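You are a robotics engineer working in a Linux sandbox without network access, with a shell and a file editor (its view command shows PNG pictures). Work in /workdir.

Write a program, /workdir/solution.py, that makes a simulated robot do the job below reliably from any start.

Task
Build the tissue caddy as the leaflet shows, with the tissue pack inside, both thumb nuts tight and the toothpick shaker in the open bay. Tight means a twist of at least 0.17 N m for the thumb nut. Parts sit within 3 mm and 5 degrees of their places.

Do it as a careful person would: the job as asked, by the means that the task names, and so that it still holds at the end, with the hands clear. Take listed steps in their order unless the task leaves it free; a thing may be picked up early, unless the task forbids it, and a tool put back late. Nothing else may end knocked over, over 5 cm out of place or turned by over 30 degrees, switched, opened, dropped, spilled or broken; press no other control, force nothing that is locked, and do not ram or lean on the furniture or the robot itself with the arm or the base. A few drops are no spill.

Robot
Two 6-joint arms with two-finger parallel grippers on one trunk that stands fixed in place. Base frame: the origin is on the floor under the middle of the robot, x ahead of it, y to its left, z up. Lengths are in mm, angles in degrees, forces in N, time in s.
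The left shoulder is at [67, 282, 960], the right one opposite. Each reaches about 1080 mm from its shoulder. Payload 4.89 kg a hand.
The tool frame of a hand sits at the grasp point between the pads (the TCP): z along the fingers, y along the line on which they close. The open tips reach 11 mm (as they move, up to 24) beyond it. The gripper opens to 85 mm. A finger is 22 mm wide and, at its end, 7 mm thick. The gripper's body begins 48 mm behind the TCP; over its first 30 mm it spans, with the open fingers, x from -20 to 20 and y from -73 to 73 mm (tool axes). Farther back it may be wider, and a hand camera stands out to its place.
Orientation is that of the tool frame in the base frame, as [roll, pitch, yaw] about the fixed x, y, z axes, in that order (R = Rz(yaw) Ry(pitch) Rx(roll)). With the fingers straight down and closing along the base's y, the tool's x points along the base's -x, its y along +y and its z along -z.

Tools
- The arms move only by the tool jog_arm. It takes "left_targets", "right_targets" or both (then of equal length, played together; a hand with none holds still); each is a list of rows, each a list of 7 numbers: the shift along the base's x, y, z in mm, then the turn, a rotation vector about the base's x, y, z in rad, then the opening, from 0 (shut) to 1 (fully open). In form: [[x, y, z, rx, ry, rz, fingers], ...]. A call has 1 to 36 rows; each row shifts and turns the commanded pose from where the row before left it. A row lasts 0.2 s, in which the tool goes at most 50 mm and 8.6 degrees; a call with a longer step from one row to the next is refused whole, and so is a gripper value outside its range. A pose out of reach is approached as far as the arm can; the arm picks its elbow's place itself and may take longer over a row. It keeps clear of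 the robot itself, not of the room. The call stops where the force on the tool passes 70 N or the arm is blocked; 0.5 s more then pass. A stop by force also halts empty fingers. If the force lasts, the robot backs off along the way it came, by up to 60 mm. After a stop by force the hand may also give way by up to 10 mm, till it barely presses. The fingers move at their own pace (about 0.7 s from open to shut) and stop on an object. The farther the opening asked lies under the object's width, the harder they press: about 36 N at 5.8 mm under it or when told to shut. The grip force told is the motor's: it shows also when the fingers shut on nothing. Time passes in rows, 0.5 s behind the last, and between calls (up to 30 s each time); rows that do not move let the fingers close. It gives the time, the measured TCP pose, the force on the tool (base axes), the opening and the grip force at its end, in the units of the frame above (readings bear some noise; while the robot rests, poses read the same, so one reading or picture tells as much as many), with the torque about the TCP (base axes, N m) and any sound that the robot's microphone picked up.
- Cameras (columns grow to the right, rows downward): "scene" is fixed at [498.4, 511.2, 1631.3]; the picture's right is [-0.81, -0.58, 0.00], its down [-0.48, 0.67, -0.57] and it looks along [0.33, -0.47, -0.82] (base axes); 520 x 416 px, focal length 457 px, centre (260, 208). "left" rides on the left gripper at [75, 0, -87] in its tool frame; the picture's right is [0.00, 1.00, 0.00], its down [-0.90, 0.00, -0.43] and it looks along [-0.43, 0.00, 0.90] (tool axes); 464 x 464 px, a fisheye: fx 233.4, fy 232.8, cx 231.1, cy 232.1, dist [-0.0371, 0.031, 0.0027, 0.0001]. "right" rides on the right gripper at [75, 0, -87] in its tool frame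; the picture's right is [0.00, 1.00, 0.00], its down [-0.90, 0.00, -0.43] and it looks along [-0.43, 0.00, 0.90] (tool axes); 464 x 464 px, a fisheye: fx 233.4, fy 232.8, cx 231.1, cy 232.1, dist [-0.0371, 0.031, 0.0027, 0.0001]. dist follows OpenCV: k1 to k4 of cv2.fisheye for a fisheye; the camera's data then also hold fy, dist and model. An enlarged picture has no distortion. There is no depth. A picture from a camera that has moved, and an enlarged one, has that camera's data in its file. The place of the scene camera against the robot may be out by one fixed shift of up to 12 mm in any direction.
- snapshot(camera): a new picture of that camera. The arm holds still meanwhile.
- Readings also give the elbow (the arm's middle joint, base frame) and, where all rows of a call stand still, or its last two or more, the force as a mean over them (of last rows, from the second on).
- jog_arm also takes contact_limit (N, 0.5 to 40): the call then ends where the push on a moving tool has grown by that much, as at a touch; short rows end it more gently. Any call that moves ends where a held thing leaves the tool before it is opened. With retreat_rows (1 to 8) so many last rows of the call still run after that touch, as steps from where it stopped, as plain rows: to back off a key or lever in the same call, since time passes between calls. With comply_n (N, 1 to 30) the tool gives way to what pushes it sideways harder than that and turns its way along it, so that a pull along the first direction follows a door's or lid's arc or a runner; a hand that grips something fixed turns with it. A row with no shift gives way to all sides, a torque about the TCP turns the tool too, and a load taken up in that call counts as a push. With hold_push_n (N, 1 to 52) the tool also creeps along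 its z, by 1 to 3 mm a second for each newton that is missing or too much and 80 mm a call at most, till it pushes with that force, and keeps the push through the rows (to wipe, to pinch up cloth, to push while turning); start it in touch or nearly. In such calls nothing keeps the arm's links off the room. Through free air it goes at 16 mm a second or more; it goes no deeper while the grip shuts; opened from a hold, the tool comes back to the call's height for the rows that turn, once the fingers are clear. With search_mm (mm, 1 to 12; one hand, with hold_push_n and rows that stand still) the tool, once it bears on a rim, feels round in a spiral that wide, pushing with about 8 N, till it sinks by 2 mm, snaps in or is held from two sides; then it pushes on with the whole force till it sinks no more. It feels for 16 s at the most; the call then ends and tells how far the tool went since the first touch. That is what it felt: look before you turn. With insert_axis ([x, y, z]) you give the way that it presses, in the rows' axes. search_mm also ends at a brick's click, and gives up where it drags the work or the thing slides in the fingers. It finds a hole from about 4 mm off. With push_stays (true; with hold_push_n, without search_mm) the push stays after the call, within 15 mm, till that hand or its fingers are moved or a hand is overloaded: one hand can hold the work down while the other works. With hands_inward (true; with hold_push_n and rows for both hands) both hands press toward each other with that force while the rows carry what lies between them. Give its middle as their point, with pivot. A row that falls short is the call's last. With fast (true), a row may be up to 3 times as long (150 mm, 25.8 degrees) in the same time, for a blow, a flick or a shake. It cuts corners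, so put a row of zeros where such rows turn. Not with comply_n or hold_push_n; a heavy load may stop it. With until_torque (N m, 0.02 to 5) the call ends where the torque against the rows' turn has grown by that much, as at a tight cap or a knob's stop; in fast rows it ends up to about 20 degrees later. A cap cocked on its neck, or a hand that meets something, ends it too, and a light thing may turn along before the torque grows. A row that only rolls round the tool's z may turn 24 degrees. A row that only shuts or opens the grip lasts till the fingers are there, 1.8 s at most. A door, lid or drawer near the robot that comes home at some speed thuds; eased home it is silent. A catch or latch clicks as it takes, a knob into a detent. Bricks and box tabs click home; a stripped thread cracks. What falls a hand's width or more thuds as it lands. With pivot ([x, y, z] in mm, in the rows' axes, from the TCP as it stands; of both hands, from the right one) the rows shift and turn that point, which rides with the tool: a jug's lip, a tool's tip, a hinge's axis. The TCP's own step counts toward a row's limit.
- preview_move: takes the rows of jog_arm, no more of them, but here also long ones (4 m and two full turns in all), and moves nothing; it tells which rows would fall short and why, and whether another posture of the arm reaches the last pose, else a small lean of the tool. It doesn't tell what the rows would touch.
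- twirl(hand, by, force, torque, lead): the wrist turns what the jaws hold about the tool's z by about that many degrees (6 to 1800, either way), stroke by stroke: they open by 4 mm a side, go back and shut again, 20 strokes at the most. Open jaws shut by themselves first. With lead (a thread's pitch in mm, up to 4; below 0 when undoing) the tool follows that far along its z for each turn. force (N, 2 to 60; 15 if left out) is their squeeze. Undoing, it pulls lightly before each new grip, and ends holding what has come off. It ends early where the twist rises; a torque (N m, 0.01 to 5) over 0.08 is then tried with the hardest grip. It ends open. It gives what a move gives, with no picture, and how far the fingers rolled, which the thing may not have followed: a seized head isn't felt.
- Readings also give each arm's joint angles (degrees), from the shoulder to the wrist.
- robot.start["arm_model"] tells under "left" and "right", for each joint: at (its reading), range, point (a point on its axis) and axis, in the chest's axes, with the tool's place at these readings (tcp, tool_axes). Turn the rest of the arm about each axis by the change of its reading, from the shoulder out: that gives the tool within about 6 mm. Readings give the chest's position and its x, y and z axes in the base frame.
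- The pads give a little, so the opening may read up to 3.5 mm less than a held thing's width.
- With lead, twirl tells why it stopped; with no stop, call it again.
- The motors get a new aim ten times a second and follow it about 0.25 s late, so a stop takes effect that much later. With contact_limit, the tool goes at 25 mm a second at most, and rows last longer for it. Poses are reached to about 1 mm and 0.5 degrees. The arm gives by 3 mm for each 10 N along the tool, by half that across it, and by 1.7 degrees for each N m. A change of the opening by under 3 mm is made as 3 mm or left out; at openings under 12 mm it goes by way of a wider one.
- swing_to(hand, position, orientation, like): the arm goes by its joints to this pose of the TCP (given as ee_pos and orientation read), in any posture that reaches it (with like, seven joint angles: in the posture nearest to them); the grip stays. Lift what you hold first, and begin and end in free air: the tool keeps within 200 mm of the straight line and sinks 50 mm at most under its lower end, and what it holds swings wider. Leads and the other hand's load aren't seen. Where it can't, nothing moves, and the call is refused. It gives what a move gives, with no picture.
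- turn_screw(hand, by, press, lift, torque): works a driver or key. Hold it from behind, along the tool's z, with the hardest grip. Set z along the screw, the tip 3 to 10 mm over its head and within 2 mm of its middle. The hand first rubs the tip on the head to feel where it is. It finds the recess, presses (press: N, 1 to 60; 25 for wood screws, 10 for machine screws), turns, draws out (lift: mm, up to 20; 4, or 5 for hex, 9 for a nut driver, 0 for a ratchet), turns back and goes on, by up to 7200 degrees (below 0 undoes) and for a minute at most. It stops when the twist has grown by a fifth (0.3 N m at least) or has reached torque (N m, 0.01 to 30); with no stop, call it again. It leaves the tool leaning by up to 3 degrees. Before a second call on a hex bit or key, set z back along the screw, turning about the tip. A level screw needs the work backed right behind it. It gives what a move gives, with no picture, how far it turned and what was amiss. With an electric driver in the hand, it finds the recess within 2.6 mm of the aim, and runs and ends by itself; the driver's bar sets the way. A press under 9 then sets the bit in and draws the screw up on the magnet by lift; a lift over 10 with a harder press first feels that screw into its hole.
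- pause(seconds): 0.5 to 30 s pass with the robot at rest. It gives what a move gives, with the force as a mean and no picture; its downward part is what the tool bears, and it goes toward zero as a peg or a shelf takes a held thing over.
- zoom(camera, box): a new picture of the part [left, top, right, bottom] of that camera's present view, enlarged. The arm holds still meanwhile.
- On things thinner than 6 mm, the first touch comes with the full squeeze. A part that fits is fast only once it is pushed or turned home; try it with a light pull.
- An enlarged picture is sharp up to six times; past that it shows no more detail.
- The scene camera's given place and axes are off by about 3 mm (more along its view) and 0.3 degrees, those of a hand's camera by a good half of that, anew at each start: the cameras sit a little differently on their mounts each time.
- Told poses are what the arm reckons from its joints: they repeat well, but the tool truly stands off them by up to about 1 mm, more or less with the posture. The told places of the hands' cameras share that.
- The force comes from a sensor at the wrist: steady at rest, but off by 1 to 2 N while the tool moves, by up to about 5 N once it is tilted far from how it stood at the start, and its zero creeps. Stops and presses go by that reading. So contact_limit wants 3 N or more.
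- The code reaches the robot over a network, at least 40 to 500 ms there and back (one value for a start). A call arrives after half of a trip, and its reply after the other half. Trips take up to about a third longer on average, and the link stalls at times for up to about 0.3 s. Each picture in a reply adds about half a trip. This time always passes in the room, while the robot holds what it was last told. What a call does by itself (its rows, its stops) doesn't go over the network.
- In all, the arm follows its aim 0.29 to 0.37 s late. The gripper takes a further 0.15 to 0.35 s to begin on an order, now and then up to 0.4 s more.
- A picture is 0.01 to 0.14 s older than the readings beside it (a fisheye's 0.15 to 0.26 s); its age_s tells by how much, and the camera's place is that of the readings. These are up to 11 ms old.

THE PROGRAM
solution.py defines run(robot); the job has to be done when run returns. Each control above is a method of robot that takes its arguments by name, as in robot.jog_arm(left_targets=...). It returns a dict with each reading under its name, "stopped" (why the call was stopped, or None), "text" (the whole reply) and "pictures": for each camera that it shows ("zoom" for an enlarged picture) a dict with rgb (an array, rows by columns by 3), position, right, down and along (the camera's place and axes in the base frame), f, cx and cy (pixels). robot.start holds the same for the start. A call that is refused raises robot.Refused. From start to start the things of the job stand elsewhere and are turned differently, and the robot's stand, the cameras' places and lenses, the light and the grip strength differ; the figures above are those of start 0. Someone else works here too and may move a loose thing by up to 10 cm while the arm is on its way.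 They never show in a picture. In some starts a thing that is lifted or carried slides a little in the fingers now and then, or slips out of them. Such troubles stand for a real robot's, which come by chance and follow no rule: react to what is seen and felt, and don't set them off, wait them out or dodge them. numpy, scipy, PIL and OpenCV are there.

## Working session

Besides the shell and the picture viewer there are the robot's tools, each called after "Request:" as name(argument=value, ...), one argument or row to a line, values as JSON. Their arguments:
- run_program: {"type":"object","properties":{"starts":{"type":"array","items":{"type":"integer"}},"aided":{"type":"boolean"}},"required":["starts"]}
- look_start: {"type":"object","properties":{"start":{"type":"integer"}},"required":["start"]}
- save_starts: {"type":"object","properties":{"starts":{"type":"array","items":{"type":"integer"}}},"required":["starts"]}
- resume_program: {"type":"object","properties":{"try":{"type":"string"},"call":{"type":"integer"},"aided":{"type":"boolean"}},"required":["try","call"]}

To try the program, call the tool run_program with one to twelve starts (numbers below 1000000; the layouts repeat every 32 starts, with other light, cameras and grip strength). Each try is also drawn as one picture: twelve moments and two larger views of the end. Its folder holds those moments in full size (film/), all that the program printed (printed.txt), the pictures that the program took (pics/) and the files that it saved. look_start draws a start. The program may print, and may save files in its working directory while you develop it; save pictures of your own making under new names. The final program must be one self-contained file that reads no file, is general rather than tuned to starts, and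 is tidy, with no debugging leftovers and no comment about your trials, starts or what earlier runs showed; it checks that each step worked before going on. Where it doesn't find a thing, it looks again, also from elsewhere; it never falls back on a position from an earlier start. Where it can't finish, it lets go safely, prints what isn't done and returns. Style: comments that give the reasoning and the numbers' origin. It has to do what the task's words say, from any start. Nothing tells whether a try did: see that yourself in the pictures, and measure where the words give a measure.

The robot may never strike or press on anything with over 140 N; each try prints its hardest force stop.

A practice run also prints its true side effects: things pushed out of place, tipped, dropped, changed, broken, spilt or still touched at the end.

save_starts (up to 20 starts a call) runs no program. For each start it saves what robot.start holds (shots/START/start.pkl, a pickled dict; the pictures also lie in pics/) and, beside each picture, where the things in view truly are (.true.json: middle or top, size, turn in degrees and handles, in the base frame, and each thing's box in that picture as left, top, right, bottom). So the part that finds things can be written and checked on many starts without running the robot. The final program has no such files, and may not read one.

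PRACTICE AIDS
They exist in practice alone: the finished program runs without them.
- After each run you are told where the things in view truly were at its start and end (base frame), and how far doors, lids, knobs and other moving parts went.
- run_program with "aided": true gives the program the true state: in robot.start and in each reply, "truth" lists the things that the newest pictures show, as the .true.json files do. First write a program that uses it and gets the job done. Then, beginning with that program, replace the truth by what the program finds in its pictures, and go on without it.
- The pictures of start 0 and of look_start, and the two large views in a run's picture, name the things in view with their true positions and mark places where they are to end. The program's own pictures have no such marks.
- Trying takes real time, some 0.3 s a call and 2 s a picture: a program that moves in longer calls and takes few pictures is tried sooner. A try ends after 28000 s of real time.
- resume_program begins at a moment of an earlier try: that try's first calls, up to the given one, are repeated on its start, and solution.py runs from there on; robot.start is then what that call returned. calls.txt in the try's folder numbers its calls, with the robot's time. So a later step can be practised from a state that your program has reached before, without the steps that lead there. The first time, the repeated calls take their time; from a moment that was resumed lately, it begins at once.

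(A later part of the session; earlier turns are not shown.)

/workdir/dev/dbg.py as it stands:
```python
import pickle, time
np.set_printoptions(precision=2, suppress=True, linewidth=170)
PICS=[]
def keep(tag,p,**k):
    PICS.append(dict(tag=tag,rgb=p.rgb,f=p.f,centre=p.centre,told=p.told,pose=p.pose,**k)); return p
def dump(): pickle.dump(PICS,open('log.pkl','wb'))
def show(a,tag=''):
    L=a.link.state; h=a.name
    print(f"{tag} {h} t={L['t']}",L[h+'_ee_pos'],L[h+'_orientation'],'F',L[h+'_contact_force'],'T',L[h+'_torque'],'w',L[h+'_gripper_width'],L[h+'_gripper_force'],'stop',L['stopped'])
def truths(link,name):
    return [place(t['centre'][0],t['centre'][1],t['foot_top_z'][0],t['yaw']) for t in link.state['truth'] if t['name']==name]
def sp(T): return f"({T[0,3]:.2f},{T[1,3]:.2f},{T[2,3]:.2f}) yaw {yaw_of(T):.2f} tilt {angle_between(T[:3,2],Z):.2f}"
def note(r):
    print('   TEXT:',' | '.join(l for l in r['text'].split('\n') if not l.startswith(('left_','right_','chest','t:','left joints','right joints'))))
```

```bash
cd /workdir && grep -n "INJECTED" runs/034_start48/trace.txt | head; awk '/INJECTED drop/{f=1} f' runs/034_start48/trace.txt | cut -c1-210 | head -150
```

```text
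125:INJECTED drop tissue pack [ 858.86 -220.    740.  ]
INJECTED drop tissue pack [ 858.86 -220.    740.  ]
[178 431s] recover 0.0
[179 433s] find_again frame
      !! truth tissue pack [ 859. -213.  768.] yaw -140.0 tilt 90 off [ -3.52  21.06 -85.14] 29
      best walnut273 p[55, 56] 0.88 n384 d [-1.42 -2.03 -0.24 -0.02  0.02  0.13]
      best walnut273 p[55, 56] 0.03 n14 d [-45.26  29.84   0.     0.     0.    -0.75]
   found (736.56,-110.84,740.00) yaw -156.80 tilt 0.00
[183 443s] find_again tissue pack
      best blue131 p[57, 58] 0.10 n19 d [  8.4  -10.01  -0.     0.    -0.    28.73]
      best blue131 p[57, 58] 0.00 n0 d [ 0.  0.  0. -0. -0.  0.]
      best blue131 p[57, 58] 0.00 n0 d [0. 0. 0. 0. 0. 0.]
      best blue131 p[57, 58] 0.27 n53 d [  2.02   8.57 -31.13 -13.28 -31.96  19.3 ]
      best blue131 p[57, 58] 0.00 n0 d [ 0.  0.  0. -0. -0.  0.]
      best blue131 p[57, 58] 0.00 n0 d [0. 0. 0. 0. 0. 0.]
      locate blue131 p[57, 58] ['843,-195,768,40 s0.77 0.78', '875,-233,768,-140 s0.77 0.78', '843,-195,768,40 s0.67 0.78']
   found (874.94,-232.97,768.00) yaw 40.15 tilt 90.00
[187 455s] find_again cross panel
      best pine92 p[59, 60] 1.00 n51 d [ 0.11 -0.04  0.04 -0.   -0.    0.31]
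      best pine92 p[59, 60] 1.00 n2 d [-12.45   3.52   0.    -0.    -0.    -0.  ]
      best pine92 p[59, 60] 1.00 n51 d [ 0.11 -0.04  0.04 -0.   -0.    0.31]
      best pine92 p[59, 60] 1.00 n82 d [ 0.36  0.33  0.56 -1.29 -1.15 -0.37]
      best pine92 p[59, 60] 1.00 n2 d [-12.27   3.38  -0.02  -0.2   -0.72   0.04]
      best pine92 p[59, 60] 1.00 n82 d [ 0.36  0.33  0.56 -1.29 -1.15 -0.37]
   found (640.16,-152.24,756.04) yaw -66.49 tilt 0.00
[191 468s] fit tissue pack 
[191 468s] stand_up tissue pack
[191 468s] set_aside tissue pack
   grasp tissue pack   right [ 858.82 -213.86  780.27] (40.14942299374563, array([ 0.,  0., -0.])) goal (833.14,-224.41,768.00) yaw -79.85 tilt 90.00
      best blue131 p[61] 0.77 n77 d [ 0.02 -0.01 -0.92 -0.02  0.03 -0.4 ]
  [196 480s] opening 43.0 right [859.5, -214.7, 780.0] [179.8, 0.2, -140.2] F [-0.2, -0.2, 0.6] T [0.02, -0.03, 0.02] w 50.0 18.3
    [199 490s] jog_arm >> stopped in row 10 (right hand): TOUCH
  [199 490s] lower right 29.0 -> 25.6 right [856.1, -219.2, 780.2] [-180.0, 0.2, 100.4] F [-0.4, 0.1, 1.1] T [0.01, -0.07, 0.0] w 50.0 18.8
  [200 492s] opening 66.0 right [856.1, -219.2, 780.2] [180.0, 0.2, 99.9] F [-0.1, -0.5, 0.5] T [0.08, -0.03, 0.01] w 66.0 0.0
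[202 494s] find_again tissue pack
      best blue131 p[62, 63] 0.95 n191 d [-1.88 -0.59 -0.41  0.01 -0.03  0.24]
      best blue131 p[62, 63] 0.18 n36 d [ 3.22  7.41  0.06  0.    0.   36.28]
      best blue131 p[62, 63] 0.95 n190 d [-1.94 -1.19 -0.78  1.9  -1.13  0.48]
      best blue131 p[62, 63] 0.28 n55 d [  2.21  10.51   4.74 -10.6   11.74  45.16]
   found (831.26,-225.00,768.00) yaw -79.61 tilt 90.00
   tipping right (-79.60572335682197, array([52.23,  9.58, -0.  ])) to (831.26,-225.00,804.00) yaw -87.25 tilt 90.00
      best blue131 p[64] 0.90 n90 d [-1.13  0.97 -1.56 -0.07 -0.01 -0.26]
  [211 518s] opening 43.0 right [858.3, -240.5, 783.5] [180.0, -52.8, 99.8] F [-0.5, 0.8, 0.2] T [-0.03, -0.12, -0.09] w 60.8 20.7
  [212 520s] opening 66.0 right [858.3, -240.5, 783.5] [180.0, -52.8, 99.8] F [-0.5, 0.9, 0.1] T [0.0, -0.11, -0.08] w 66.0 0.0
   tipping right (-79.86327802717983, array([52.27,  9.35, -0.  ])) to (830.12,-224.02,804.00) yaw 168.74 tilt 90.00
      best blue131 p[65] 0.94 n94 d [-0.94  0.58 -1.8  -0.07 -0.   -0.4 ]
  [218 531s] opening 43.0 right [856.8, -239.3, 783.6] [-179.9, -53.3, 99.7] F [-1.0, 0.9, 0.5] T [-0.04, -0.18, -0.14] w 61.6 19.5
  [219 533s] opening 66.0 right [856.8, -239.3, 783.6] [-179.9, -53.3, 99.7] F [-1.3, 1.0, 0.9] T [-0.11, -0.2, -0.16] w 66.0 0.1
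   tipping right (-80.25936304802059, array([52.33,  8.98, -0.  ])) to (829.18,-223.44,804.00) yaw -61.79 tilt 90.00
      best blue131 p[66] 0.85 n85 d [-1.29  0.48 -1.66 -0.06 -0.   -0.57]
  [225 545s] opening 43.0 right [855.9, -239.7, 783.0] [179.8, -52.8, 99.5] F [0.0, 1.0, 0.4] T [-0.02, -0.11, -0.04] w 61.6 19.9
  [226 546s] opening 66.0 right [855.9, -239.7, 783.0] [179.8, -52.8, 99.5] F [-0.2, 0.8, 0.2] T [-0.01, -0.08, -0.05] w 65.6 0.1
   tipping right (-80.82988726207749, array([52.42,  8.46, -0.  ])) to (827.90,-222.96,804.00) yaw 75.38 tilt 90.00
      best blue131 p[67] 0.99 n99 d [-0.89  0.64 -1.77 -0.06  0.   -0.27]
  [232 558s] opening 43.0 right [855.0, -239.8, 782.9] [-179.5, -53.0, 98.3] F [-0.6, 1.2, 0.1] T [-0.04, -0.16, -0.1] w 60.8 20.5
  [233 559s] opening 66.0 right [855.0, -239.8, 782.9] [-179.5, -53.0, 98.3] F [-0.7, 1.2, 0.1] T [-0.04, -0.14, -0.11] w 66.0 0.0
trying again: the tissue pack can't be gripped
[234 561s] recover 
[235 564s] find_again frame
      best walnut273 p[68, 69] 0.87 n385 d [-0.41 -0.01  0.08 -0.02  0.03  0.07]
      best walnut273 p[68, 69] 0.03 n14 d [-49.08  30.9    0.01  -0.    -0.    -1.68]
   found (736.17,-110.84,740.00) yaw -156.74 tilt 0.00
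[239 574s] find_again tissue pack
      best blue131 p[70, 71] 0.97 n195 d [-0.01 -0.48 -0.36  0.01 -0.04 -0.2 ]
      best blue131 p[70, 71] 0.29 n59 d [ 3.33 14.29  0.18 -0.    0.   49.16]
      best blue131 p[70, 71] 0.97 n194 d [-0.09 -1.05 -0.7   1.75 -1.67  0.05]
      best blue131 p[70, 71] 0.70 n140 d [  1.77  18.47  -0.34 -10.12   1.54  55.18]
   found (827.00,-222.79,768.00) yaw -81.30 tilt 90.00
[243 586s] fit tissue pack 
[243 586s] stand_up tissue pack
   tipping right (-81.30141009215201, array([52.49,  8.03, -0.  ])) to (827.00,-222.79,804.00) yaw -62.72 tilt 90.00
      best blue131 p[72] 0.94 n94 d [-1.22  0.99 -1.63 -0.06 -0.   -0.22]
  [248 601s] opening 43.0 right [854.3, -238.8, 783.2] [-180.0, -53.0, 98.1] F [-0.7, 1.2, 0.6] T [-0.11, -0.15, -0.1] w 61.6 20.5
  [249 603s] opening 66.0 right [854.3, -238.9, 783.1] [-179.8, -53.4, 97.8] F [-0.4, 0.8, 0.2] T [-0.02, -0.12, -0.08] w 66.8 0.1
   tipping right (-81.52047280731195, array([52.52,  7.83, -0.  ])) to (825.79,-221.81,804.00) yaw -71.33 tilt 90.00
      best blue131 p[73] 1.00 n100 d [-0.47  0.4  -1.85 -0.06 -0.   -0.28]
  [255 615s] opening 43.0 right [852.9, -239.1, 784.4] [-179.8, -53.4, 97.8] F [-0.3, 0.7, -0.6] T [0.08, -0.09, -0.06] w 59.6 20.5
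  [256 616s] opening 66.0 right [852.9, -239.1, 784.4] [-179.8, -53.4, 97.8] F [-0.2, 0.9, -0.4] T [0.05, -0.09, -0.06] w 66.0 0.0
   tipping right (-81.79663482891469, array([52.56,  7.58, -0.  ])) to (825.32,-221.41,804.00) yaw 97.57 tilt 90.00
      best blue131 p[74] 0.99 n99 d [-1.08  0.93 -1.76 -0.06  0.   -0.63]
  [262 628s] opening 43.0 right [851.8, -237.4, 782.8] [179.2, -53.0, 98.1] F [-0.7, 0.8, 0.0] T [-0.01, -0.15, -0.13] w 62.4 19.6
  [263 630s] opening 66.0 right [851.8, -237.4, 782.8] [179.2, -53.0, 98.1] F [-0.7, 1.3, 0.0] T [-0.03, -0.14, -0.11] w 66.4 0.1
   tipping right (-82.4316067732035, array([52.64,  6.99, -0.  ])) to (824.24,-220.48,804.00) yaw -86.76 tilt 90.00
      best blue131 p[75] 1.00 n100 d [-1.05  0.4  -1.66 -0.06  0.   -0.32]
  [269 641s] opening 43.0 right [850.3, -237.4, 783.2] [-179.5, -52.9, 96.7] F [-0.6, 1.3, 0.7] T [-0.07, -0.14, -0.09] w 61.2 20.2
  [270 643s] opening 66.0 right [850.3, -237.5, 783.2] [-179.5, -52.9, 96.7] F [-0.9, 1.1, 0.3] T [-0.06, -0.16, -0.13] w 66.4 0.1
trying again: the tissue pack can't be gripped
[271 645s] recover 
[272 648s] find_again frame
      best walnut273 p[76, 77] 0.85 n377 d [ 0.21 -0.14 -0.09 -0.02  0.02  0.08]
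      best walnut273 p[76, 77] 0.08 n33 d [-47.24  -5.47  -0.14  -0.     0.    15.03]
   found (736.40,-110.96,740.00) yaw -156.65 tilt 0.00
[276 658s] find_again tissue pack
      best blue131 p[78, 79] 0.97 n194 d [ 0.11 -0.47 -0.37  0.01 -0.03 -0.36]
      best blue131 p[78, 79] 0.16 n32 d [18.32  8.58  0.06  0.   -0.   25.69]
      best blue131 p[78, 79] 0.97 n195 d [-0.02 -0.6  -0.79  1.36 -1.57 -0.15]
      best blue131 p[78, 79] 0.59 n118 d [ -1.69  10.63  -0.45 -27.14  11.11  43.54]
   found (823.30,-220.55,768.00) yaw -83.11 tilt 90.00
[280 670s] fit tissue pack 
[280 670s] stand_up tissue pack
   tipping right (-83.10521822862447, array([52.72,  6.37, -0.  ])) to (823.30,-220.55,804.00) yaw -75.68 tilt 90.00
      best blue131 p[80] 0.99 n99 d [-1.28  1.2  -1.68 -0.07 -0.   -0.17]
  [285 685s] opening 43.0 right [849.7, -236.6, 784.1] [-179.8, -53.3, 96.4] F [0.0, 0.9, 0.3] T [-0.01, -0.11, -0.07] w 61.6 19.8
  [286 686s] opening 66.0 right [849.7, -236.6, 784.1] [-179.8, -53.3, 96.3] F [0.0, 0.7, 0.1] T [0.0, -0.08, -0.03] w 65.6 0.0
   tipping right (-83.27781311505277, array([52.73,  6.22, -0.  ])) to (822.02,-219.34,804.00) yaw 103.84 tilt 90.00
      best blue131 p[81] 1.00 n100 d [-0.51  0.26 -1.96 -0.07  0.   -0.27]
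  [292 698s] opening 43.0 right [848.8, -236.9, 784.6] [-179.8, -53.3, 96.4] F [-1.1, 0.6, 0.6] T [-0.02, -0.2, -0.17] w 60.8 20.4
  [293 700s] opening 66.0 right [848.8, -236.9, 784.5] [-179.8, -53.3, 96.4] F [-1.1, 1.1, 0.4] T [-0.05, -0.17, -0.16] w 66.0 0.0
   tipping right (-83.54853093641756, array([52.76,  5.97, -0.  ])) to (821.50,-219.08,804.00) yaw 96.62 tilt 90.00
      best blue131 p[82] 0.98 n98 d [-0.46  0.39 -1.64 -0.06 -0.   -0.24]
  [299 712s] opening 43.0 right [848.6, -237.0, 784.3] [179.7, -52.7, 96.2] F [-0.5, 1.3, -0.4] T [-0.01, -0.13, -0.09] w 60.4 21.0
  [300 713s] opening 66.0 right [848.6, -237.1, 784.3] [179.7, -52.7, 96.2] F [-0.3, 1.0, -0.4] T [0.04, -0.1, -0.07] w 66.4 0.0
   tipping right (-83.78890024388615, array([52.79,  5.74, -0.  ])) to (821.05,-218.70,804.00) yaw 95.77 tilt 90.00
      best blue131 p[83] 0.97 n97 d [-0.65  0.28 -1.93 -0.06  0.01 -0.23]
  [306 725s] opening 43.0 right [847.4, -236.7, 784.0] [-179.9, -53.4, 95.9] F [-0.8, 1.2, 0.9] T [-0.11, -0.17, -0.11] w 60.8 20.0
  [307 727s] opening 66.0 right [847.4, -236.7, 784.0] [-179.9, -53.4, 95.9] F [-0.6, 1.0, 0.4] T [-0.06, -0.14, -0.1] w 66.0 0.1
trying again: the tissue pack can't be gripped
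[308 728s] recover 
[309 731s] find_again frame
      best walnut273 p[84, 85] 0.86 n382 d [-0.18  0.05 -0.09 -0.02  0.03 -0.05]
      best walnut273 p[84, 85] 0.05 n19 d [-77.07  30.42   0.01   0.    -0.   -15.72]
   found (736.25,-110.90,740.00) yaw -156.71 tilt 0.00
[313 741s] find_again tissue pack
      best blue131 p[86, 87] 0.96 n192 d [ 0.49 -0.46 -0.45  0.   -0.03 -0.31]
      best blue131 p[86, 87] 0.10 n20 d [11.33 33.24 -0.02  0.   -0.   30.34]
      best blue131 p[86, 87] 0.97 n195 d [ 0.29  0.15 -0.96 -1.21 -1.83 -0.85]
      best blue131 p[86, 87] 0.28 n56 d [ -5.68  11.17   1.03 -27.21  19.5   33.33]
   found (820.89,-218.88,768.00) yaw -84.33 tilt 90.00
[317 753s] fit tissue pack 
[317 753s] stand_up tissue pack
   tipping right (-84.32718227119038, array([52.84,  5.25, -0.  ])) to (820.89,-218.88,804.00) yaw 97.50 tilt 90.00
      best blue131 p[88] 0.91 n91 d [-1.28  1.03 -1.76 -0.06 -0.   -0.07]
  [322 769s] opening 43.0 right [846.6, -236.0, 783.3] [-179.8, -53.4, 95.4] F [-1.1, 1.0, 0.5] T [-0.07, -0.19, -0.15] w 61.6 20.0
  [323 770s] opening 66.0 right [846.6, -236.0, 783.3] [-179.8, -53.4, 95.4] F [-0.8, 1.0, 0.4] T [-0.05, -0.15, -0.11] w 66.0 0.1
   tipping right (-84.39233592182049, array([52.85,  5.19, -0.  ])) to (819.61,-217.85,804.00) yaw 108.04 tilt 90.00
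      best blue131 p[89] 0.97 n97 d [-0.72  0.42 -1.76 -0.06  0.01 -0.31]
  [329 782s] opening 43.0 right [845.4, -236.3, 784.0] [-179.6, -53.4, 94.8] F [-1.1, 0.4, 0.4] T [0.0, -0.17, -0.15] w 60.4 20.1
  [330 784s] opening 66.0 right [845.4, -236.3, 784.0] [-179.6, -53.4, 94.8] F [-0.9, 0.5, 0.4] T [-0.01, -0.16, -0.14] w 65.6 0.1
   tipping right (-84.69773599124024, array([52.87,  4.91, -0.  ])) to (818.89,-217.43,804.00) yaw -107.85 tilt 90.00
      best blue131 p[90] 0.94 n94 d [-0.97  0.9  -1.56 -0.06 -0.01 -0.62]
  [336 795s] opening 43.0 right [844.5, -235.0, 783.7] [179.9, -52.9, 94.5] F [-0.3, 0.7, 0.5] T [-0.04, -0.12, -0.07] w 61.6 19.5
  [337 797s] opening 66.0 right [844.5, -235.0, 783.7] [179.9, -52.9, 94.5] F [-0.4, 1.0, 0.3] T [-0.06, -0.11, -0.07] w 65.6 0.1
   tipping right (-85.31287364755009, array([52.92,  4.34, -0.  ])) to (817.92,-216.53,804.00) yaw 89.72 tilt 90.00
      best blue131 p[91] 0.93 n93 d [-0.91  0.39 -1.81 -0.06 -0.   -0.33]
  [343 808s] opening 43.0 right [843.6, -235.6, 784.0] [179.9, -53.2, 94.5] F [-1.2, 0.7, 0.2] T [0.01, -0.22, -0.17] w 60.4 20.2
  [344 810s] opening 66.0 right [843.7, -235.6, 784.0] [-179.4, -53.0, 93.9] F [-1.2, 0.7, 0.4] T [-0.04, -0.19, -0.16] w 66.4 0.0
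trying again: the tissue pack can't be gripped
[345 812s] recover 
[346 815s] find_again frame
      best walnut273 p[92, 93] 0.89 n396 d [ 0.01  0.02 -0.01 -0.02  0.03 -0.04]
      best walnut273 p[92, 93] 0.08 n34 d [-47.94  -6.66  -0.14  -0.     0.    14.91]
```

```bash
cd /workdir && awk '/INJECTED drop/{f=1} f' runs/034_start51/trace.txt | cut -c1-210 | head -90; cat dev/v.py dev/off.py
```

```text
INJECTED drop tissue pack [ 830.88 -300.    740.  ]
[187 386s] recover 0.0
[188 388s] find_again frame
      !! truth tissue pack [ 857. -301.  765.] yaw -83.0 tilt 0 off [ 13.33  -6.3  -87.13] -11
      best walnut273 p[58, 59] 0.88 n396 d [-1.05  1.21  0.36  0.   -0.02 -0.09]
      best walnut273 p[58, 59] 0.04 n17 d [  4.08  -5.34   0.15   0.01  -0.   -13.56]
   found (707.92,-67.92,740.00) yaw 92.54 tilt 0.00
[192 396s] find_again tissue pack
      best blue131 p[60, 61] 0.14 n29 d [ -1.79   4.43  -0.    -0.    -0.   -17.04]
      best blue131 p[60, 61] 0.12 n23 d [ -1.23  53.19   0.01  -0.    -0.   -12.46]
      best blue131 p[60, 61] 0.00 n0 d [-0.  0.  0.  0. -0. -0.]
      best blue131 p[60, 61] 0.78 n156 d [  5.16 -11.73 -89.86  -7.39  33.12 -10.03]
      best blue131 p[60, 61] 0.06 n10 d [ 14.72   3.09   0.4    4.81 -13.01 -14.29]
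      best blue131 p[60, 61] 0.00 n0 d [-0.  0.  0.  0. -0. -0.]
   found (869.37,-299.50,749.81) yaw 97.66 tilt 26.22
[196 407s] find_again cross panel
      best pine92 p[62, 63] 1.00 n52 d [ 0.09 -1.27 -0.2   0.   -0.01  0.91]
      best pine92 p[62, 63] 0.00 n0 d [-0. -0. -0.  0. -0.  0.]
      best pine92 p[62, 63] 1.00 n52 d [ 0.09 -1.27 -0.2   0.   -0.01  0.91]
      best pine92 p[62, 63] 0.97 n59 d [ 1.8   0.62 -0.32  1.86 -1.55  1.52]
      best pine92 p[62, 63] 0.01 n1 d [ 11.79 -11.9   -0.12   2.83   2.27   9.28]
      best pine92 p[62, 63] 0.97 n59 d [ 1.8   0.62 -0.32  1.86 -1.55  1.52]
   found (703.36,35.71,755.80) yaw 3.45 tilt 0.01
[201 418s] fit tissue pack 
[201 418s] stand_up tissue pack
   grasp tissue pack   66.0   right [ 851.45 -302.4   786.65] (-82.51942620453481, array([  4.2 , -25.89,   0.  ])) goal (709.25,-97.89,756.00) yaw -87.46 tilt 0.00
      best blue131 p[64] 0.44 n44 d [-2.61  0.14  0.82 -0.01  0.01 -0.19]
trying again: the tissue pack isn't where it was
[204 426s] recover 
[205 428s] find_again frame
      best walnut273 p[65, 66] 0.87 n395 d [-0.17  0.    0.36  0.   -0.02 -0.03]
      best walnut273 p[65, 66] 0.03 n14 d [  0.06  -3.03   0.07   0.    -0.   -16.24]
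   found (707.73,-67.92,740.00) yaw 92.51 tilt 0.00
[209 436s] find_again tissue pack
      best blue131 p[67, 68] 0.69 n139 d [ 1.01 -0.06 -0.31  0.   -0.01 -0.9 ]
      best blue131 p[67, 68] 0.03 n6 d [ 9.55 10.04 -0.    0.   -0.   -8.58]
      best blue131 p[67, 68] 0.00 n0 d [ 0.  0.  0.  0. -0.  0.]
      best blue131 p[67, 68] 0.66 n131 d [ 2.79  0.83 -2.75  2.74 -2.    0.09]
      best blue131 p[67, 68] 0.03 n6 d [ 13.2   12.56  -0.15   4.17  -7.95 -10.44]
      best blue131 p[67, 68] 0.00 n0 d [ 0.  0.  0.  0. -0.  0.]
   found (870.37,-299.55,749.50) yaw 96.76 tilt 26.23
[213 446s] fit tissue pack 
[213 446s] stand_up tissue pack
   grasp tissue pack   66.0   right [ 852.41 -302.18  786.34] (-83.42257679208936, array([  3.79, -25.95,   0.  ])) goal (709.04,-97.89,756.00) yaw -87.49 tilt 0.00
      best blue131 p[69] 0.39 n39 d [-2.19  0.39 -0.29 -0.02 -0.    0.64]
trying again: the tissue pack isn't where it was
[215 453s] recover 
[216 455s] find_again frame
      best walnut273 p[70, 71] 0.89 n402 d [ 0.06  0.14  0.47  0.   -0.02 -0.01]
      best walnut273 p[70, 71] 0.03 n14 d [  2.43  12.63  -0.05  -0.     0.   -34.22]
   found (707.78,-67.78,740.00) yaw 92.50 tilt 0.00
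[220 463s] find_again tissue pack
      best blue131 p[72, 73] 0.72 n144 d [ 0.41 -0.34 -0.32 -0.   -0.    0.13]
      best blue131 p[72, 73] 0.04 n9 d [11.04 23.71  0.01  0.   -0.   -3.09]
      best blue131 p[72, 73] 0.00 n0 d [ 0.  0.  0. -0.  0.  0.]
      best blue131 p[72, 73] 0.72 n144 d [ 2.31  0.8  -3.84  2.61 -1.96  0.99]
      best blue131 p[72, 73] 0.04 n8 d [ 12.96   2.48   0.24   3.    -8.66 -12.82]
      best blue131 p[72, 73] 0.00 n0 d [ 0.  0.  0. -0.  0.  0.]
   found (870.78,-299.90,749.17) yaw 96.89 tilt 26.23
[224 473s] fit tissue pack 
[224 473s] stand_up tissue pack
   grasp tissue pack   66.0   right [ 852.83 -302.56  786.02] (-83.2881289685698, array([  3.85, -25.95,   0.  ])) goal (709.09,-97.75,756.00) yaw -87.50 tilt 0.00
      best blue131 p[74] 0.37 n37 d [-2.95  0.54 -0.14 -0.01  0.01  0.54]
trying again: the tissue pack isn't where it was
[226 479s] recover 
[227 481s] find_again frame
      best walnut273 p[75, 76] 0.88 n396 d [-0.1  -0.26  0.43  0.   -0.02  0.03]
      best walnut273 p[75, 76] 0.04 n17 d [  2.34  -4.22   0.11   0.    -0.   -14.57]
   found (707.66,-68.04,740.00) yaw 92.53 tilt 0.00
[231 489s] find_again tissue pack
      best blue131 p[77, 78] 0.62 n125 d [ 0.14  0.1  -0.33  0.   -0.   -0.05]
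      best blue131 p[77, 78] 0.03 n6 d [ 12.22   6.02  -0.     0.    -0.   -11.  ]
      best blue131 p[77, 78] 0.00 n0 d [ 0.  0.  0. -0.  0.  0.]
      best blue131 p[77, 78] 0.67 n133 d [ 1.48  0.88 -2.77  2.8  -1.49  0.81]
      best blue131 p[77, 78] 0.01 n1 d [ 12.01   5.3    0.04  -0.61   1.3  -11.2 ]
      best blue131 p[77, 78] 0.00 n0 d [ 0.  0.  0. -0.  0.  0.]
   found (870.92,-299.79,748.84) yaw 96.84 tilt 26.24
[235 500s] fit tissue pack 
[235 500s] stand_up tissue pack
   grasp tissue pack   66.0   right [ 852.96 -302.45  785.68] (-83.34257980461628, array([  3.83, -25.96,   0.  ])) goal (708.98,-98.01,756.00) yaw -87.47 tilt 0.00
      best blue131 p[79] 0.38 n38 d [-2.89  0.7  -0.02 -0.01  0.    0.62]
trying again: the tissue pack isn't where it was
[237 506s] recover 
[238 508s] find_again frame
      best walnut273 p[80, 81] 0.87 n393 d [ 0.09  0.14  0.3   0.   -0.02 -0.01]
      best walnut273 p[80, 81] 0.03 n14 d [ 32.8  -29.83   0.01   0.     0.    13.66]
   found (707.73,-67.90,740.00) yaw 92.51 tilt 0.00
[242 516s] find_again tissue pack
      best blue131 p[82, 83] 0.68 n136 d [-0.18  0.36 -0.24  0.   -0.    0.17]
      best blue131 p[82, 83] 0.06 n11 d [ 7.97 24.13  0.01  0.   -0.   -6.07]
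exec(open('/workdir/dev/off.py').read())
ims=[]
for a in sys.argv[1:]:
    r,ks=a.split(':'); L=logs(r)
    for k in ks.split(','): ims.append(viewfit(L[int(k)]))
print([i.shape for i in ims])
save(ims,cols=2 if len(ims)<=4 else 3)
import glob,pickle,time,sys
for f in sorted(glob.glob('/workdir/src/[a-y]_*.py')): exec(compile(open(f).read(),f,'exec'))
exec(open('/workdir/dev/dbg.py').read())
from PIL import Image
def mkpic(d,white=None,blockers=None):
    T=d['told']
    if white is None: white=d.get('white')
    p=Picture(dict(rgb=d['rgb'],f=d['f'],cx=d['centre'][0]+.5,cy=d['centre'][1]+.5,position=T[:3,3],right=T[:3,0],down=T[:3,1],along=T[:3,2]),white,inv(T)@d['pose'],[(gripper(d['w'],False),d['hand'])] if blockers is None else blockers)
    return p
def draw(p,items,scale=2,gam=.7):
    im=cv2.resize((255*(p.rgb/255.)**gam).astype(np.uint8),None,fx=scale,fy=scale,interpolation=cv2.INTER_CUBIC)
    def pt(q,c): cv2.circle(im,tuple(int(round(v*8)) for v in (q+.5)*scale-.5),8,c,-1,cv2.LINE_AA,3)
    for it in items:
        shape,pose=it[:2]; others=it[2] if len(it)>2 else ()
        for q in p.outline(shape,pose,others,3)[1]: pt(q,(255,0,0))
        for q in p.match_edges(shape,pose,others,2)[1]: pt(q,(0,255,0))
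    return im
def wire(p,im,shape,pose,scale=2,c=(255,255,0)):
    for pc in shape.pieces:
        W=carry(pose,pc.edge_samples(3)[:,0]); W=W[(W-p.eye)@p.pose[:3,2]>10]
        for q in p.pixels(W):
            if abs(q).max()<3000: cv2.circle(im,tuple(int(v) for v in (q+.5)*scale),1,c,-1)
def save(ims,cols=2,name='/workdir/tmp/a.png'):
    h=max(i.shape[0] for i in ims); w=max(i.shape[1] for i in ims); rows=(len(ims)+cols-1)//cols
    M=np.zeros((h*rows,w*cols,3),np.uint8)
    for k,i in enumerate(ims): M[k//cols*h:k//cols*h+i.shape[0],k%cols*w:k%cols*w+i.shape[1]]=i if i.ndim==3 else i[...,None]
    Image.fromarray(M).save(name)

def logs(run): return pickle.load(open(glob.glob(f'/workdir/runs/{run}*/log.pkl')[0],'rb'))
SHAPES={'frame':FRAME,'rack':RACK,'lid':LID,'tissue pack':PACK,'shaker':SHAKER,'thumb nut':NUT,'leaflet':LEAFLET,"lid's stand":LID_STAND,**{k+' panel':v for k,v in PANELS.items()}}
def view(d,scale=1,skip=()):
    p=mkpic(d); th=[(SHAPES[n],T) for n,T in d['things'] if n not in skip]
    return draw(p,[(s,T,[o for o in th if o[1] is not T]) for s,T in th if hasattr(s,'edges')],scale)

BYKEY={s.colour.replace(' ','')+f'{s.size:.0f}'+'c'*(len(s.pieces)>10):s for s in [*SHAPES.values(),STUD,FULL_RACK,NUT_FACE,NUT_BODY,SHAKER_CAP,CLOSED_FRAME] if hasattr(s,'edges')}
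BYKEY['walnut274']=FRAME
def viewfit(d,scale=1):
    p=mkpic(d); p.pose=d.get('pose2',p.pose); F=[(BYKEY[k],T) for k,T in d.get('fits',[]) if k in BYKEY]
    th=[(SHAPES[n],T) for n,T in d['things'] if not any(SHAPES[n] is s and distance(T,U)<25 for s,U in F)]
    return draw(p,[(s,T,th+[o for o in F if o[1] is not T]) for s,T in F],scale)
```

```bash
cd /workdir && for s in 49 226; do echo == $s; grep -n -E "INJECTED|tissue pack|fit lid|put_in" runs/034_start$s/trace.txt | cut -c1-200 | tail -42; done; cat dev/packstat.py; cat dev/trace.py | head -120
```

```text
== 49
89:[124 255s] stand_up tissue pack
90:   grasp tissue pack   66.0   right [ 717.1  -193.19  781.07] (95.28107813196753, array([-0.,  0.,  0.])) goal (715.71,-13.16,756.00) yaw 17.28 tilt 0.00
96:INJECTED drop tissue pack [ 716.85 -460.    740.  ]
99:      !! truth tissue pack [ 723. -449.  768.] yaw -106.0 tilt 90 off [ 22.89  13.34 -85.05] -22
103:[140 293s] find_again tissue pack
120:[149 318s] fit tissue pack 
121:[149 318s] stand_up tissue pack
132:[163 356s] put_away right tissue pack
136:[169 370s] find_again tissue pack
142:[173 380s] fit tissue pack 
143:[173 380s] stand_up tissue pack
150:[184 402s] find_again tissue pack
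151:      !! truth tissue pack [ 695. -440.  801.] yaw 104.0 tilt 90 off [-0.19 -0.24  0.  ] 14
171:[202 448s] put_away right tissue pack
175:[208 462s] find_again tissue pack
176:      !! truth tissue pack [ 715. -440.  801.] yaw -9.0 tilt 90 off [3.52 0.   0.  ] -9
182:[212 471s] fit tissue pack 
183:[212 471s] stand_up tissue pack
190:[223 492s] find_again tissue pack
196:   grasp tissue pack   66.0   right [ 713.45 -440.59  781.07] (4.37269211113875, array([-0.,  0.,  0.])) goal (716.15,-12.79,756.00) yaw 17.22 tilt 0.00
211:   MISFIT tissue pack [-0.63 -0.82  0.25]
303:INJECTED move 90
304:[364 787s] fit lid 
== 226
92:[151 294s] stand_up tissue pack
93:   grasp tissue pack   66.0   right [ 716.18 -332.75  781.07] (-33.263329483778534, array([ 0., -0.,  0.])) goal (720.24,4.87,756.00) yaw -178.13 tilt 0.00
99:INJECTED drop tissue pack [ 858.9 -160.   740. ]
102:      !! truth tissue pack [ 725. -233.  765.] yaw 172.0 tilt 0 off [  6.62 -17.04 -87.4 ] 25
106:[168 330s] find_again tissue pack
123:[178 355s] fit tissue pack 
124:[178 355s] stand_up tissue pack
125:   grasp tissue pack   66.0   right [ 725.36 -233.59  781.07] (-8.581688570529641, array([ 0.,  0., -0.])) goal (720.74,5.41,756.00) yaw -177.98 tilt 0.00
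140:   MISFIT tissue pack [-0.13 -0.05 -0.11]
230:      !! truth tissue pack [803.   9. 781.] yaw -179.0 tilt 0 off [-6.76  4.7  -0.25] -1
234:INJECTED move 90
235:[329 643s] fit lid 
import pickle,sys,glob,numpy as np,math
for b in sys.argv[1:]:
  for d in sorted(glob.glob(f'/workdir/runs/{b}_start*')):
    try: R=pickle.load(open(d+'/replies.pkl','rb'))
    except Exception as e: print(d,e); continue
    seq=[]
    for i,(n,r) in enumerate(R):
        T=r.get('truth') or []
        f=[t for t in T if t['name']=='caddy frame']; p=[t for t in T if t['name']=='tissue pack']
        if f and p:
            f,p=f[0],p[0]; a=math.radians(f['yaw']); dd=np.array(p['centre'])-f['centre']
            u=dd[0]*math.cos(a)+dd[1]*math.sin(a); v=-dd[0]*math.sin(a)+dd[1]*math.cos(a)
            if abs(abs(u)-30)<10 and abs(v)<10 and abs(p['centre'][2]-781)<3:
                s=(round(u,1),round(v,1),round((p['yaw']-f['yaw']+90)%180-90,1))
                if not seq or max(abs(np.subtract(s,seq[-1][1])))>0.4: seq.append((i,s))
    print(d[-14:],seq)
import pickle, time, traceback
np.set_printoptions(precision=2, suppress=True, linewidth=190)
_tf=[]
def print(*a,file=None):
    if not _tf: _tf.append(open('trace.txt','w'))
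    _tf[0].write(' '.join(map(str,a))+'\n'); _tf[0].flush()
def _ti(self,t): Exception.__init__(self,t); print('trying again:',t)
Trouble.__init__=_ti
PICS=[]; LINK=[None]; TRUTH={}
def sp(T): return "None" if T is None else f"({T[0,3]:.2f},{T[1,3]:.2f},{T[2,3]:.2f}) yaw {yaw_of(T):.2f} tilt {angle_between(T[:3,2],Z):.2f}"
def tnow(): return f"[{LINK[0].n} {LINK[0].state['t']:.0f}s]"
REPLIES=[]; REPLAY=[]
def dump(): pickle.dump(PICS,open('log.pkl','wb')); pickle.dump(REPLIES,open('replies.pkl','wb'))
def show(a,tag=''):
    L=a.link.state; h=a.name
    print(f"  {tnow()} {tag} {h}",L[h+'_ee_pos'],L[h+'_orientation'],'F',L[h+'_contact_force'],'T',L[h+'_torque'],'w',L[h+'_gripper_width'],L[h+'_gripper_force'])
def note(r): return ' | '.join(l for l in r['text'].split('\n') if l.strip() and not l.startswith(('left_','right_','chest','t:','left joints','right joints')))
_call=Link.call
def call(self,name,**k):
    LINK[0]=self; self.n=getattr(self,'n',0)+1
    if REPLAY:
        nm,r=REPLAY.pop(0)
        if nm!=name: raise RuntimeError(f'replay out of step at {self.n}: {name} for {nm}')
        self.state.update(r)
        if not REPLAY: print('---- live ----')
    else: r=_call(self,name,**k)
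    REPLIES.append((name,r))
    if name=='zoom' and r.get('truth') and JOB[0]: compare(r['truth'])
    if name!='zoom':
        t=note(r)
        if r.get('stopped') or name!='jog_arm' or 'sound' in t.lower() or 'short' in t.lower(): print('   ',tnow(),name,'>>',t.replace('the force on the tool changed by as much as was asked; the commanded pose now lies on the row\'s line, as far along as the tool got','TOUCH')[:330])
    return r
Link.call=call
NAMES={'caddy frame':'frame','slotted lid':'lid','toothpick shaker':'shaker','panel stand':'rack'}; SAID={}
def compare(truth):
    for t in truth:
        TRUTH[t['name'],tuple(t['centre'])]=t
        n=NAMES.get(t['name'],t['name']); c=np.array(t['centre']); mine=[x for x in JOB[0].things() if x.name==n and x.local is not None and n!='leaflet']
        if not mine: continue
        x=min(mine,key=lambda x:np.linalg.norm(carry(x.pose,x.shape.middle)-c)); d=c-carry(x.pose,x.shape.middle)
        if n in('rack','frame'): d[2]=0
        if x.carrier is JOB[0].frame and np.linalg.norm(d)<7: continue
        dy=(t['yaw']-yaw_of(x.pose)+45)%90-45 if len(x.yaws)>1 else 0
        if (np.linalg.norm(d)>5 or abs(dy)>3 or abs(t.get('tilt',0)-angle_between(x.pose[:3,2],Z))>4) and (n,*c) not in SAID:
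            SAID[(n,*c)]=1; print('      !! truth',n,c,'yaw',t['yaw'],'tilt',t.get('tilt'),'off',d,f'{dy:.0f}')
_ph=Arm.photograph
def ph(self,*a,**k):
    p=_ph(self,*a,**k); p.id=len(PICS)
    PICS.append(dict(rgb=p.rgb,f=p.f,centre=p.centre,told=p.told,pose=p.pose,white=self.white,hand=self.pose,w=self.width,arm=self.name,call=self.link.n,truth=self.link.state.get('truth'),
        things=[(t.name,t.pose) for t in JOB[0].things() if t.local is not None] if JOB[0] else []))
    return p
Arm.photograph=ph
key=lambda s:s.colour.replace(' ','')+f'{s.size:.0f}'+'c'*(len(s.pieces)>10)
JOB=[None]; QUIET=[0]
_fit=fit_outlines
def fit_outlines(fits,pictures,*a,**k):
    G=[f.pose for f in fits]; r=_fit(fits,pictures,*a,**k)
    if not QUIET[0]:
        for f,g in zip(fits,G): print(f"      fit {f.shape.colour}{f.shape.size:.0f} p{[p.id for p in pictures]} {f.share:.2f} n{f.count} d",steps_of(inv(f.axes)@f.pose@inv(f.local)),steps_of(r) if k.get('shaky') and f is fits[0] else '')
        for p in pictures: PICS[p.id]['fits']=[(key(f.shape),f.pose) for f in fits]; PICS[p.id]['pose2']=p.pose
    return r
_loc=locate
def locate(shape,rests,pictures,*a,**k):
    QUIET[0]=1; F=_loc(shape,rests,pictures,*a,**k); QUIET[0]=0
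    print(f"      locate {shape.colour}{shape.size:.0f} p{[p.id for p in pictures]}",[f"{f.pose[0,3]:.0f},{f.pose[1,3]:.0f},{f.pose[2,3]:.0f},{yaw_of(f.pose):.0f} s{f.score:.2f} {f.share:.2f}" for f in F[:3]]); return F
def wrapm(cls,name,post=None):
    if not hasattr(cls,name): return
    f=getattr(cls,name)
    def g(self,*a,**k):
        d=' '.join(getattr(x,'name','') or (f'{x:.1f}' if isinstance(x,(int,float)) else '') for x in a)
        if LINK[0] and not post: print(tnow(),name,d)
        r=f(self,*a,**k)
        if post: post(self,a,r,d)
        return r
    setattr(cls,name,g)
_best=best_fit
def best_fit(shape,guesses,loose,pictures,*a,**k):
    q=QUIET[0]; QUIET[0]=1; f=_best(shape,guesses,loose,pictures,*a,**k); QUIET[0]=q
    if not q:
        print(f"      best {shape.colour}{shape.size:.0f} p{[p.id for p in pictures]} {f.share:.2f} n{f.count} d",steps_of(inv(f.axes)@f.pose@inv(guesses[len(guesses)//2 if len(guesses)>5 else 0])@f.axes))
        for p in pictures: PICS[p.id]['fits']=[(key(shape),f.pose)]
    return f
_rec=Builder.recover
def rec(self,*a,**k):
    import sys
    return _rec(self,*a,**k)
_per=Builder.persist
def per(self,step,*a):
    def st(*a):
        try: return step(*a)
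        except Trouble: raise
        except Exception: print('Error',traceback.format_exc()[-900:]); raise
    return _per(self,st,*a)
Builder.persist=per
wrapm(Builder,'calibrate',lambda s,a,r,d:print('   mount',steps_of(s.arms[0].mount),steps_of(s.arms[1].mount),sp(s.frame.pose)))
wrapm(Builder,'put_in',lambda s,a,r,d:print('   MISFIT',a[1].name,steps_of(shift(*-a[1].shape.middle)@inv(s.frame.pose@a[1].seat)@a[1].pose@shift(*a[1].shape.middle))[[0,1,5]]))
_ex=Arm.jog
def jog(self,rows,**k):
    r=_ex(self,rows,**k)
    if len(rows)==8 and rows[0][2]==1.2: show(self,'PULL')
    return r
Arm.jog=jog
wrapm(Builder,'find_again',lambda s,a,r,d:print('   found',sp(a[0].pose)))
for n in 'survey read_rack calibrate find_again set_aside put_away bring_frame fit fit_nut recover tighten press_home stand_up hand_over'.split(): wrapm(Builder,n)
wrapm(Handler,'lower',lambda s,a,r,d:show(a[0],f'lower {d} -> {r:.1f}'))
wrapm(Arm,'set_opening',lambda s,a,r,d:show(s,f'opening {d}'))
wrapm(Arm,'settle',lambda s,a,r,d:print('  ',tnow(),'settled',steps_of(shift(*-a[2])@inv(a[0])@s.pose@shift(*a[2]))))
wrapm(Builder,'measure',lambda s,a,r,d:a[1].carrier is a[0] and print('   in hand',steps_of(a[1].local@DOWN if a[1].local[0,0]<0 else a[1].local@turn(X*180)),'frame',sp(s.frame.pose)))
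wrapm(Arm,'glide',lambda s,a,r,d:show(s,'glide'))
wrapm(Handler,'choose_grasp',lambda s,a,r,d:r and not QUIET[0] and print('   grasp',d,r[0].name,(a[0].pose@r[1].pose)[:3,3],yaw_and_lean(a[0].pose@r[1].pose),'goal',sp(r[2][-1])))
_init=Bench.__init__
def init(self,robot): _init(self,robot); JOB[0]=self; LINK[0]=self.link; self.link.n=0
Bench.__init__=init
_run=run
def run(robot):
    t0=time.process_time()
    if robot.start['t']>0:
        import glob
        old=pickle.load(open(glob.glob('/workdir/runs/'+open('/workdir/tmp/resume.txt').read().strip()+'*/replies.pkl')[0],'rb'))
        n=min(range(len(old)),key=lambda k:abs(old[k][1]['t']-robot.start['t']))
```

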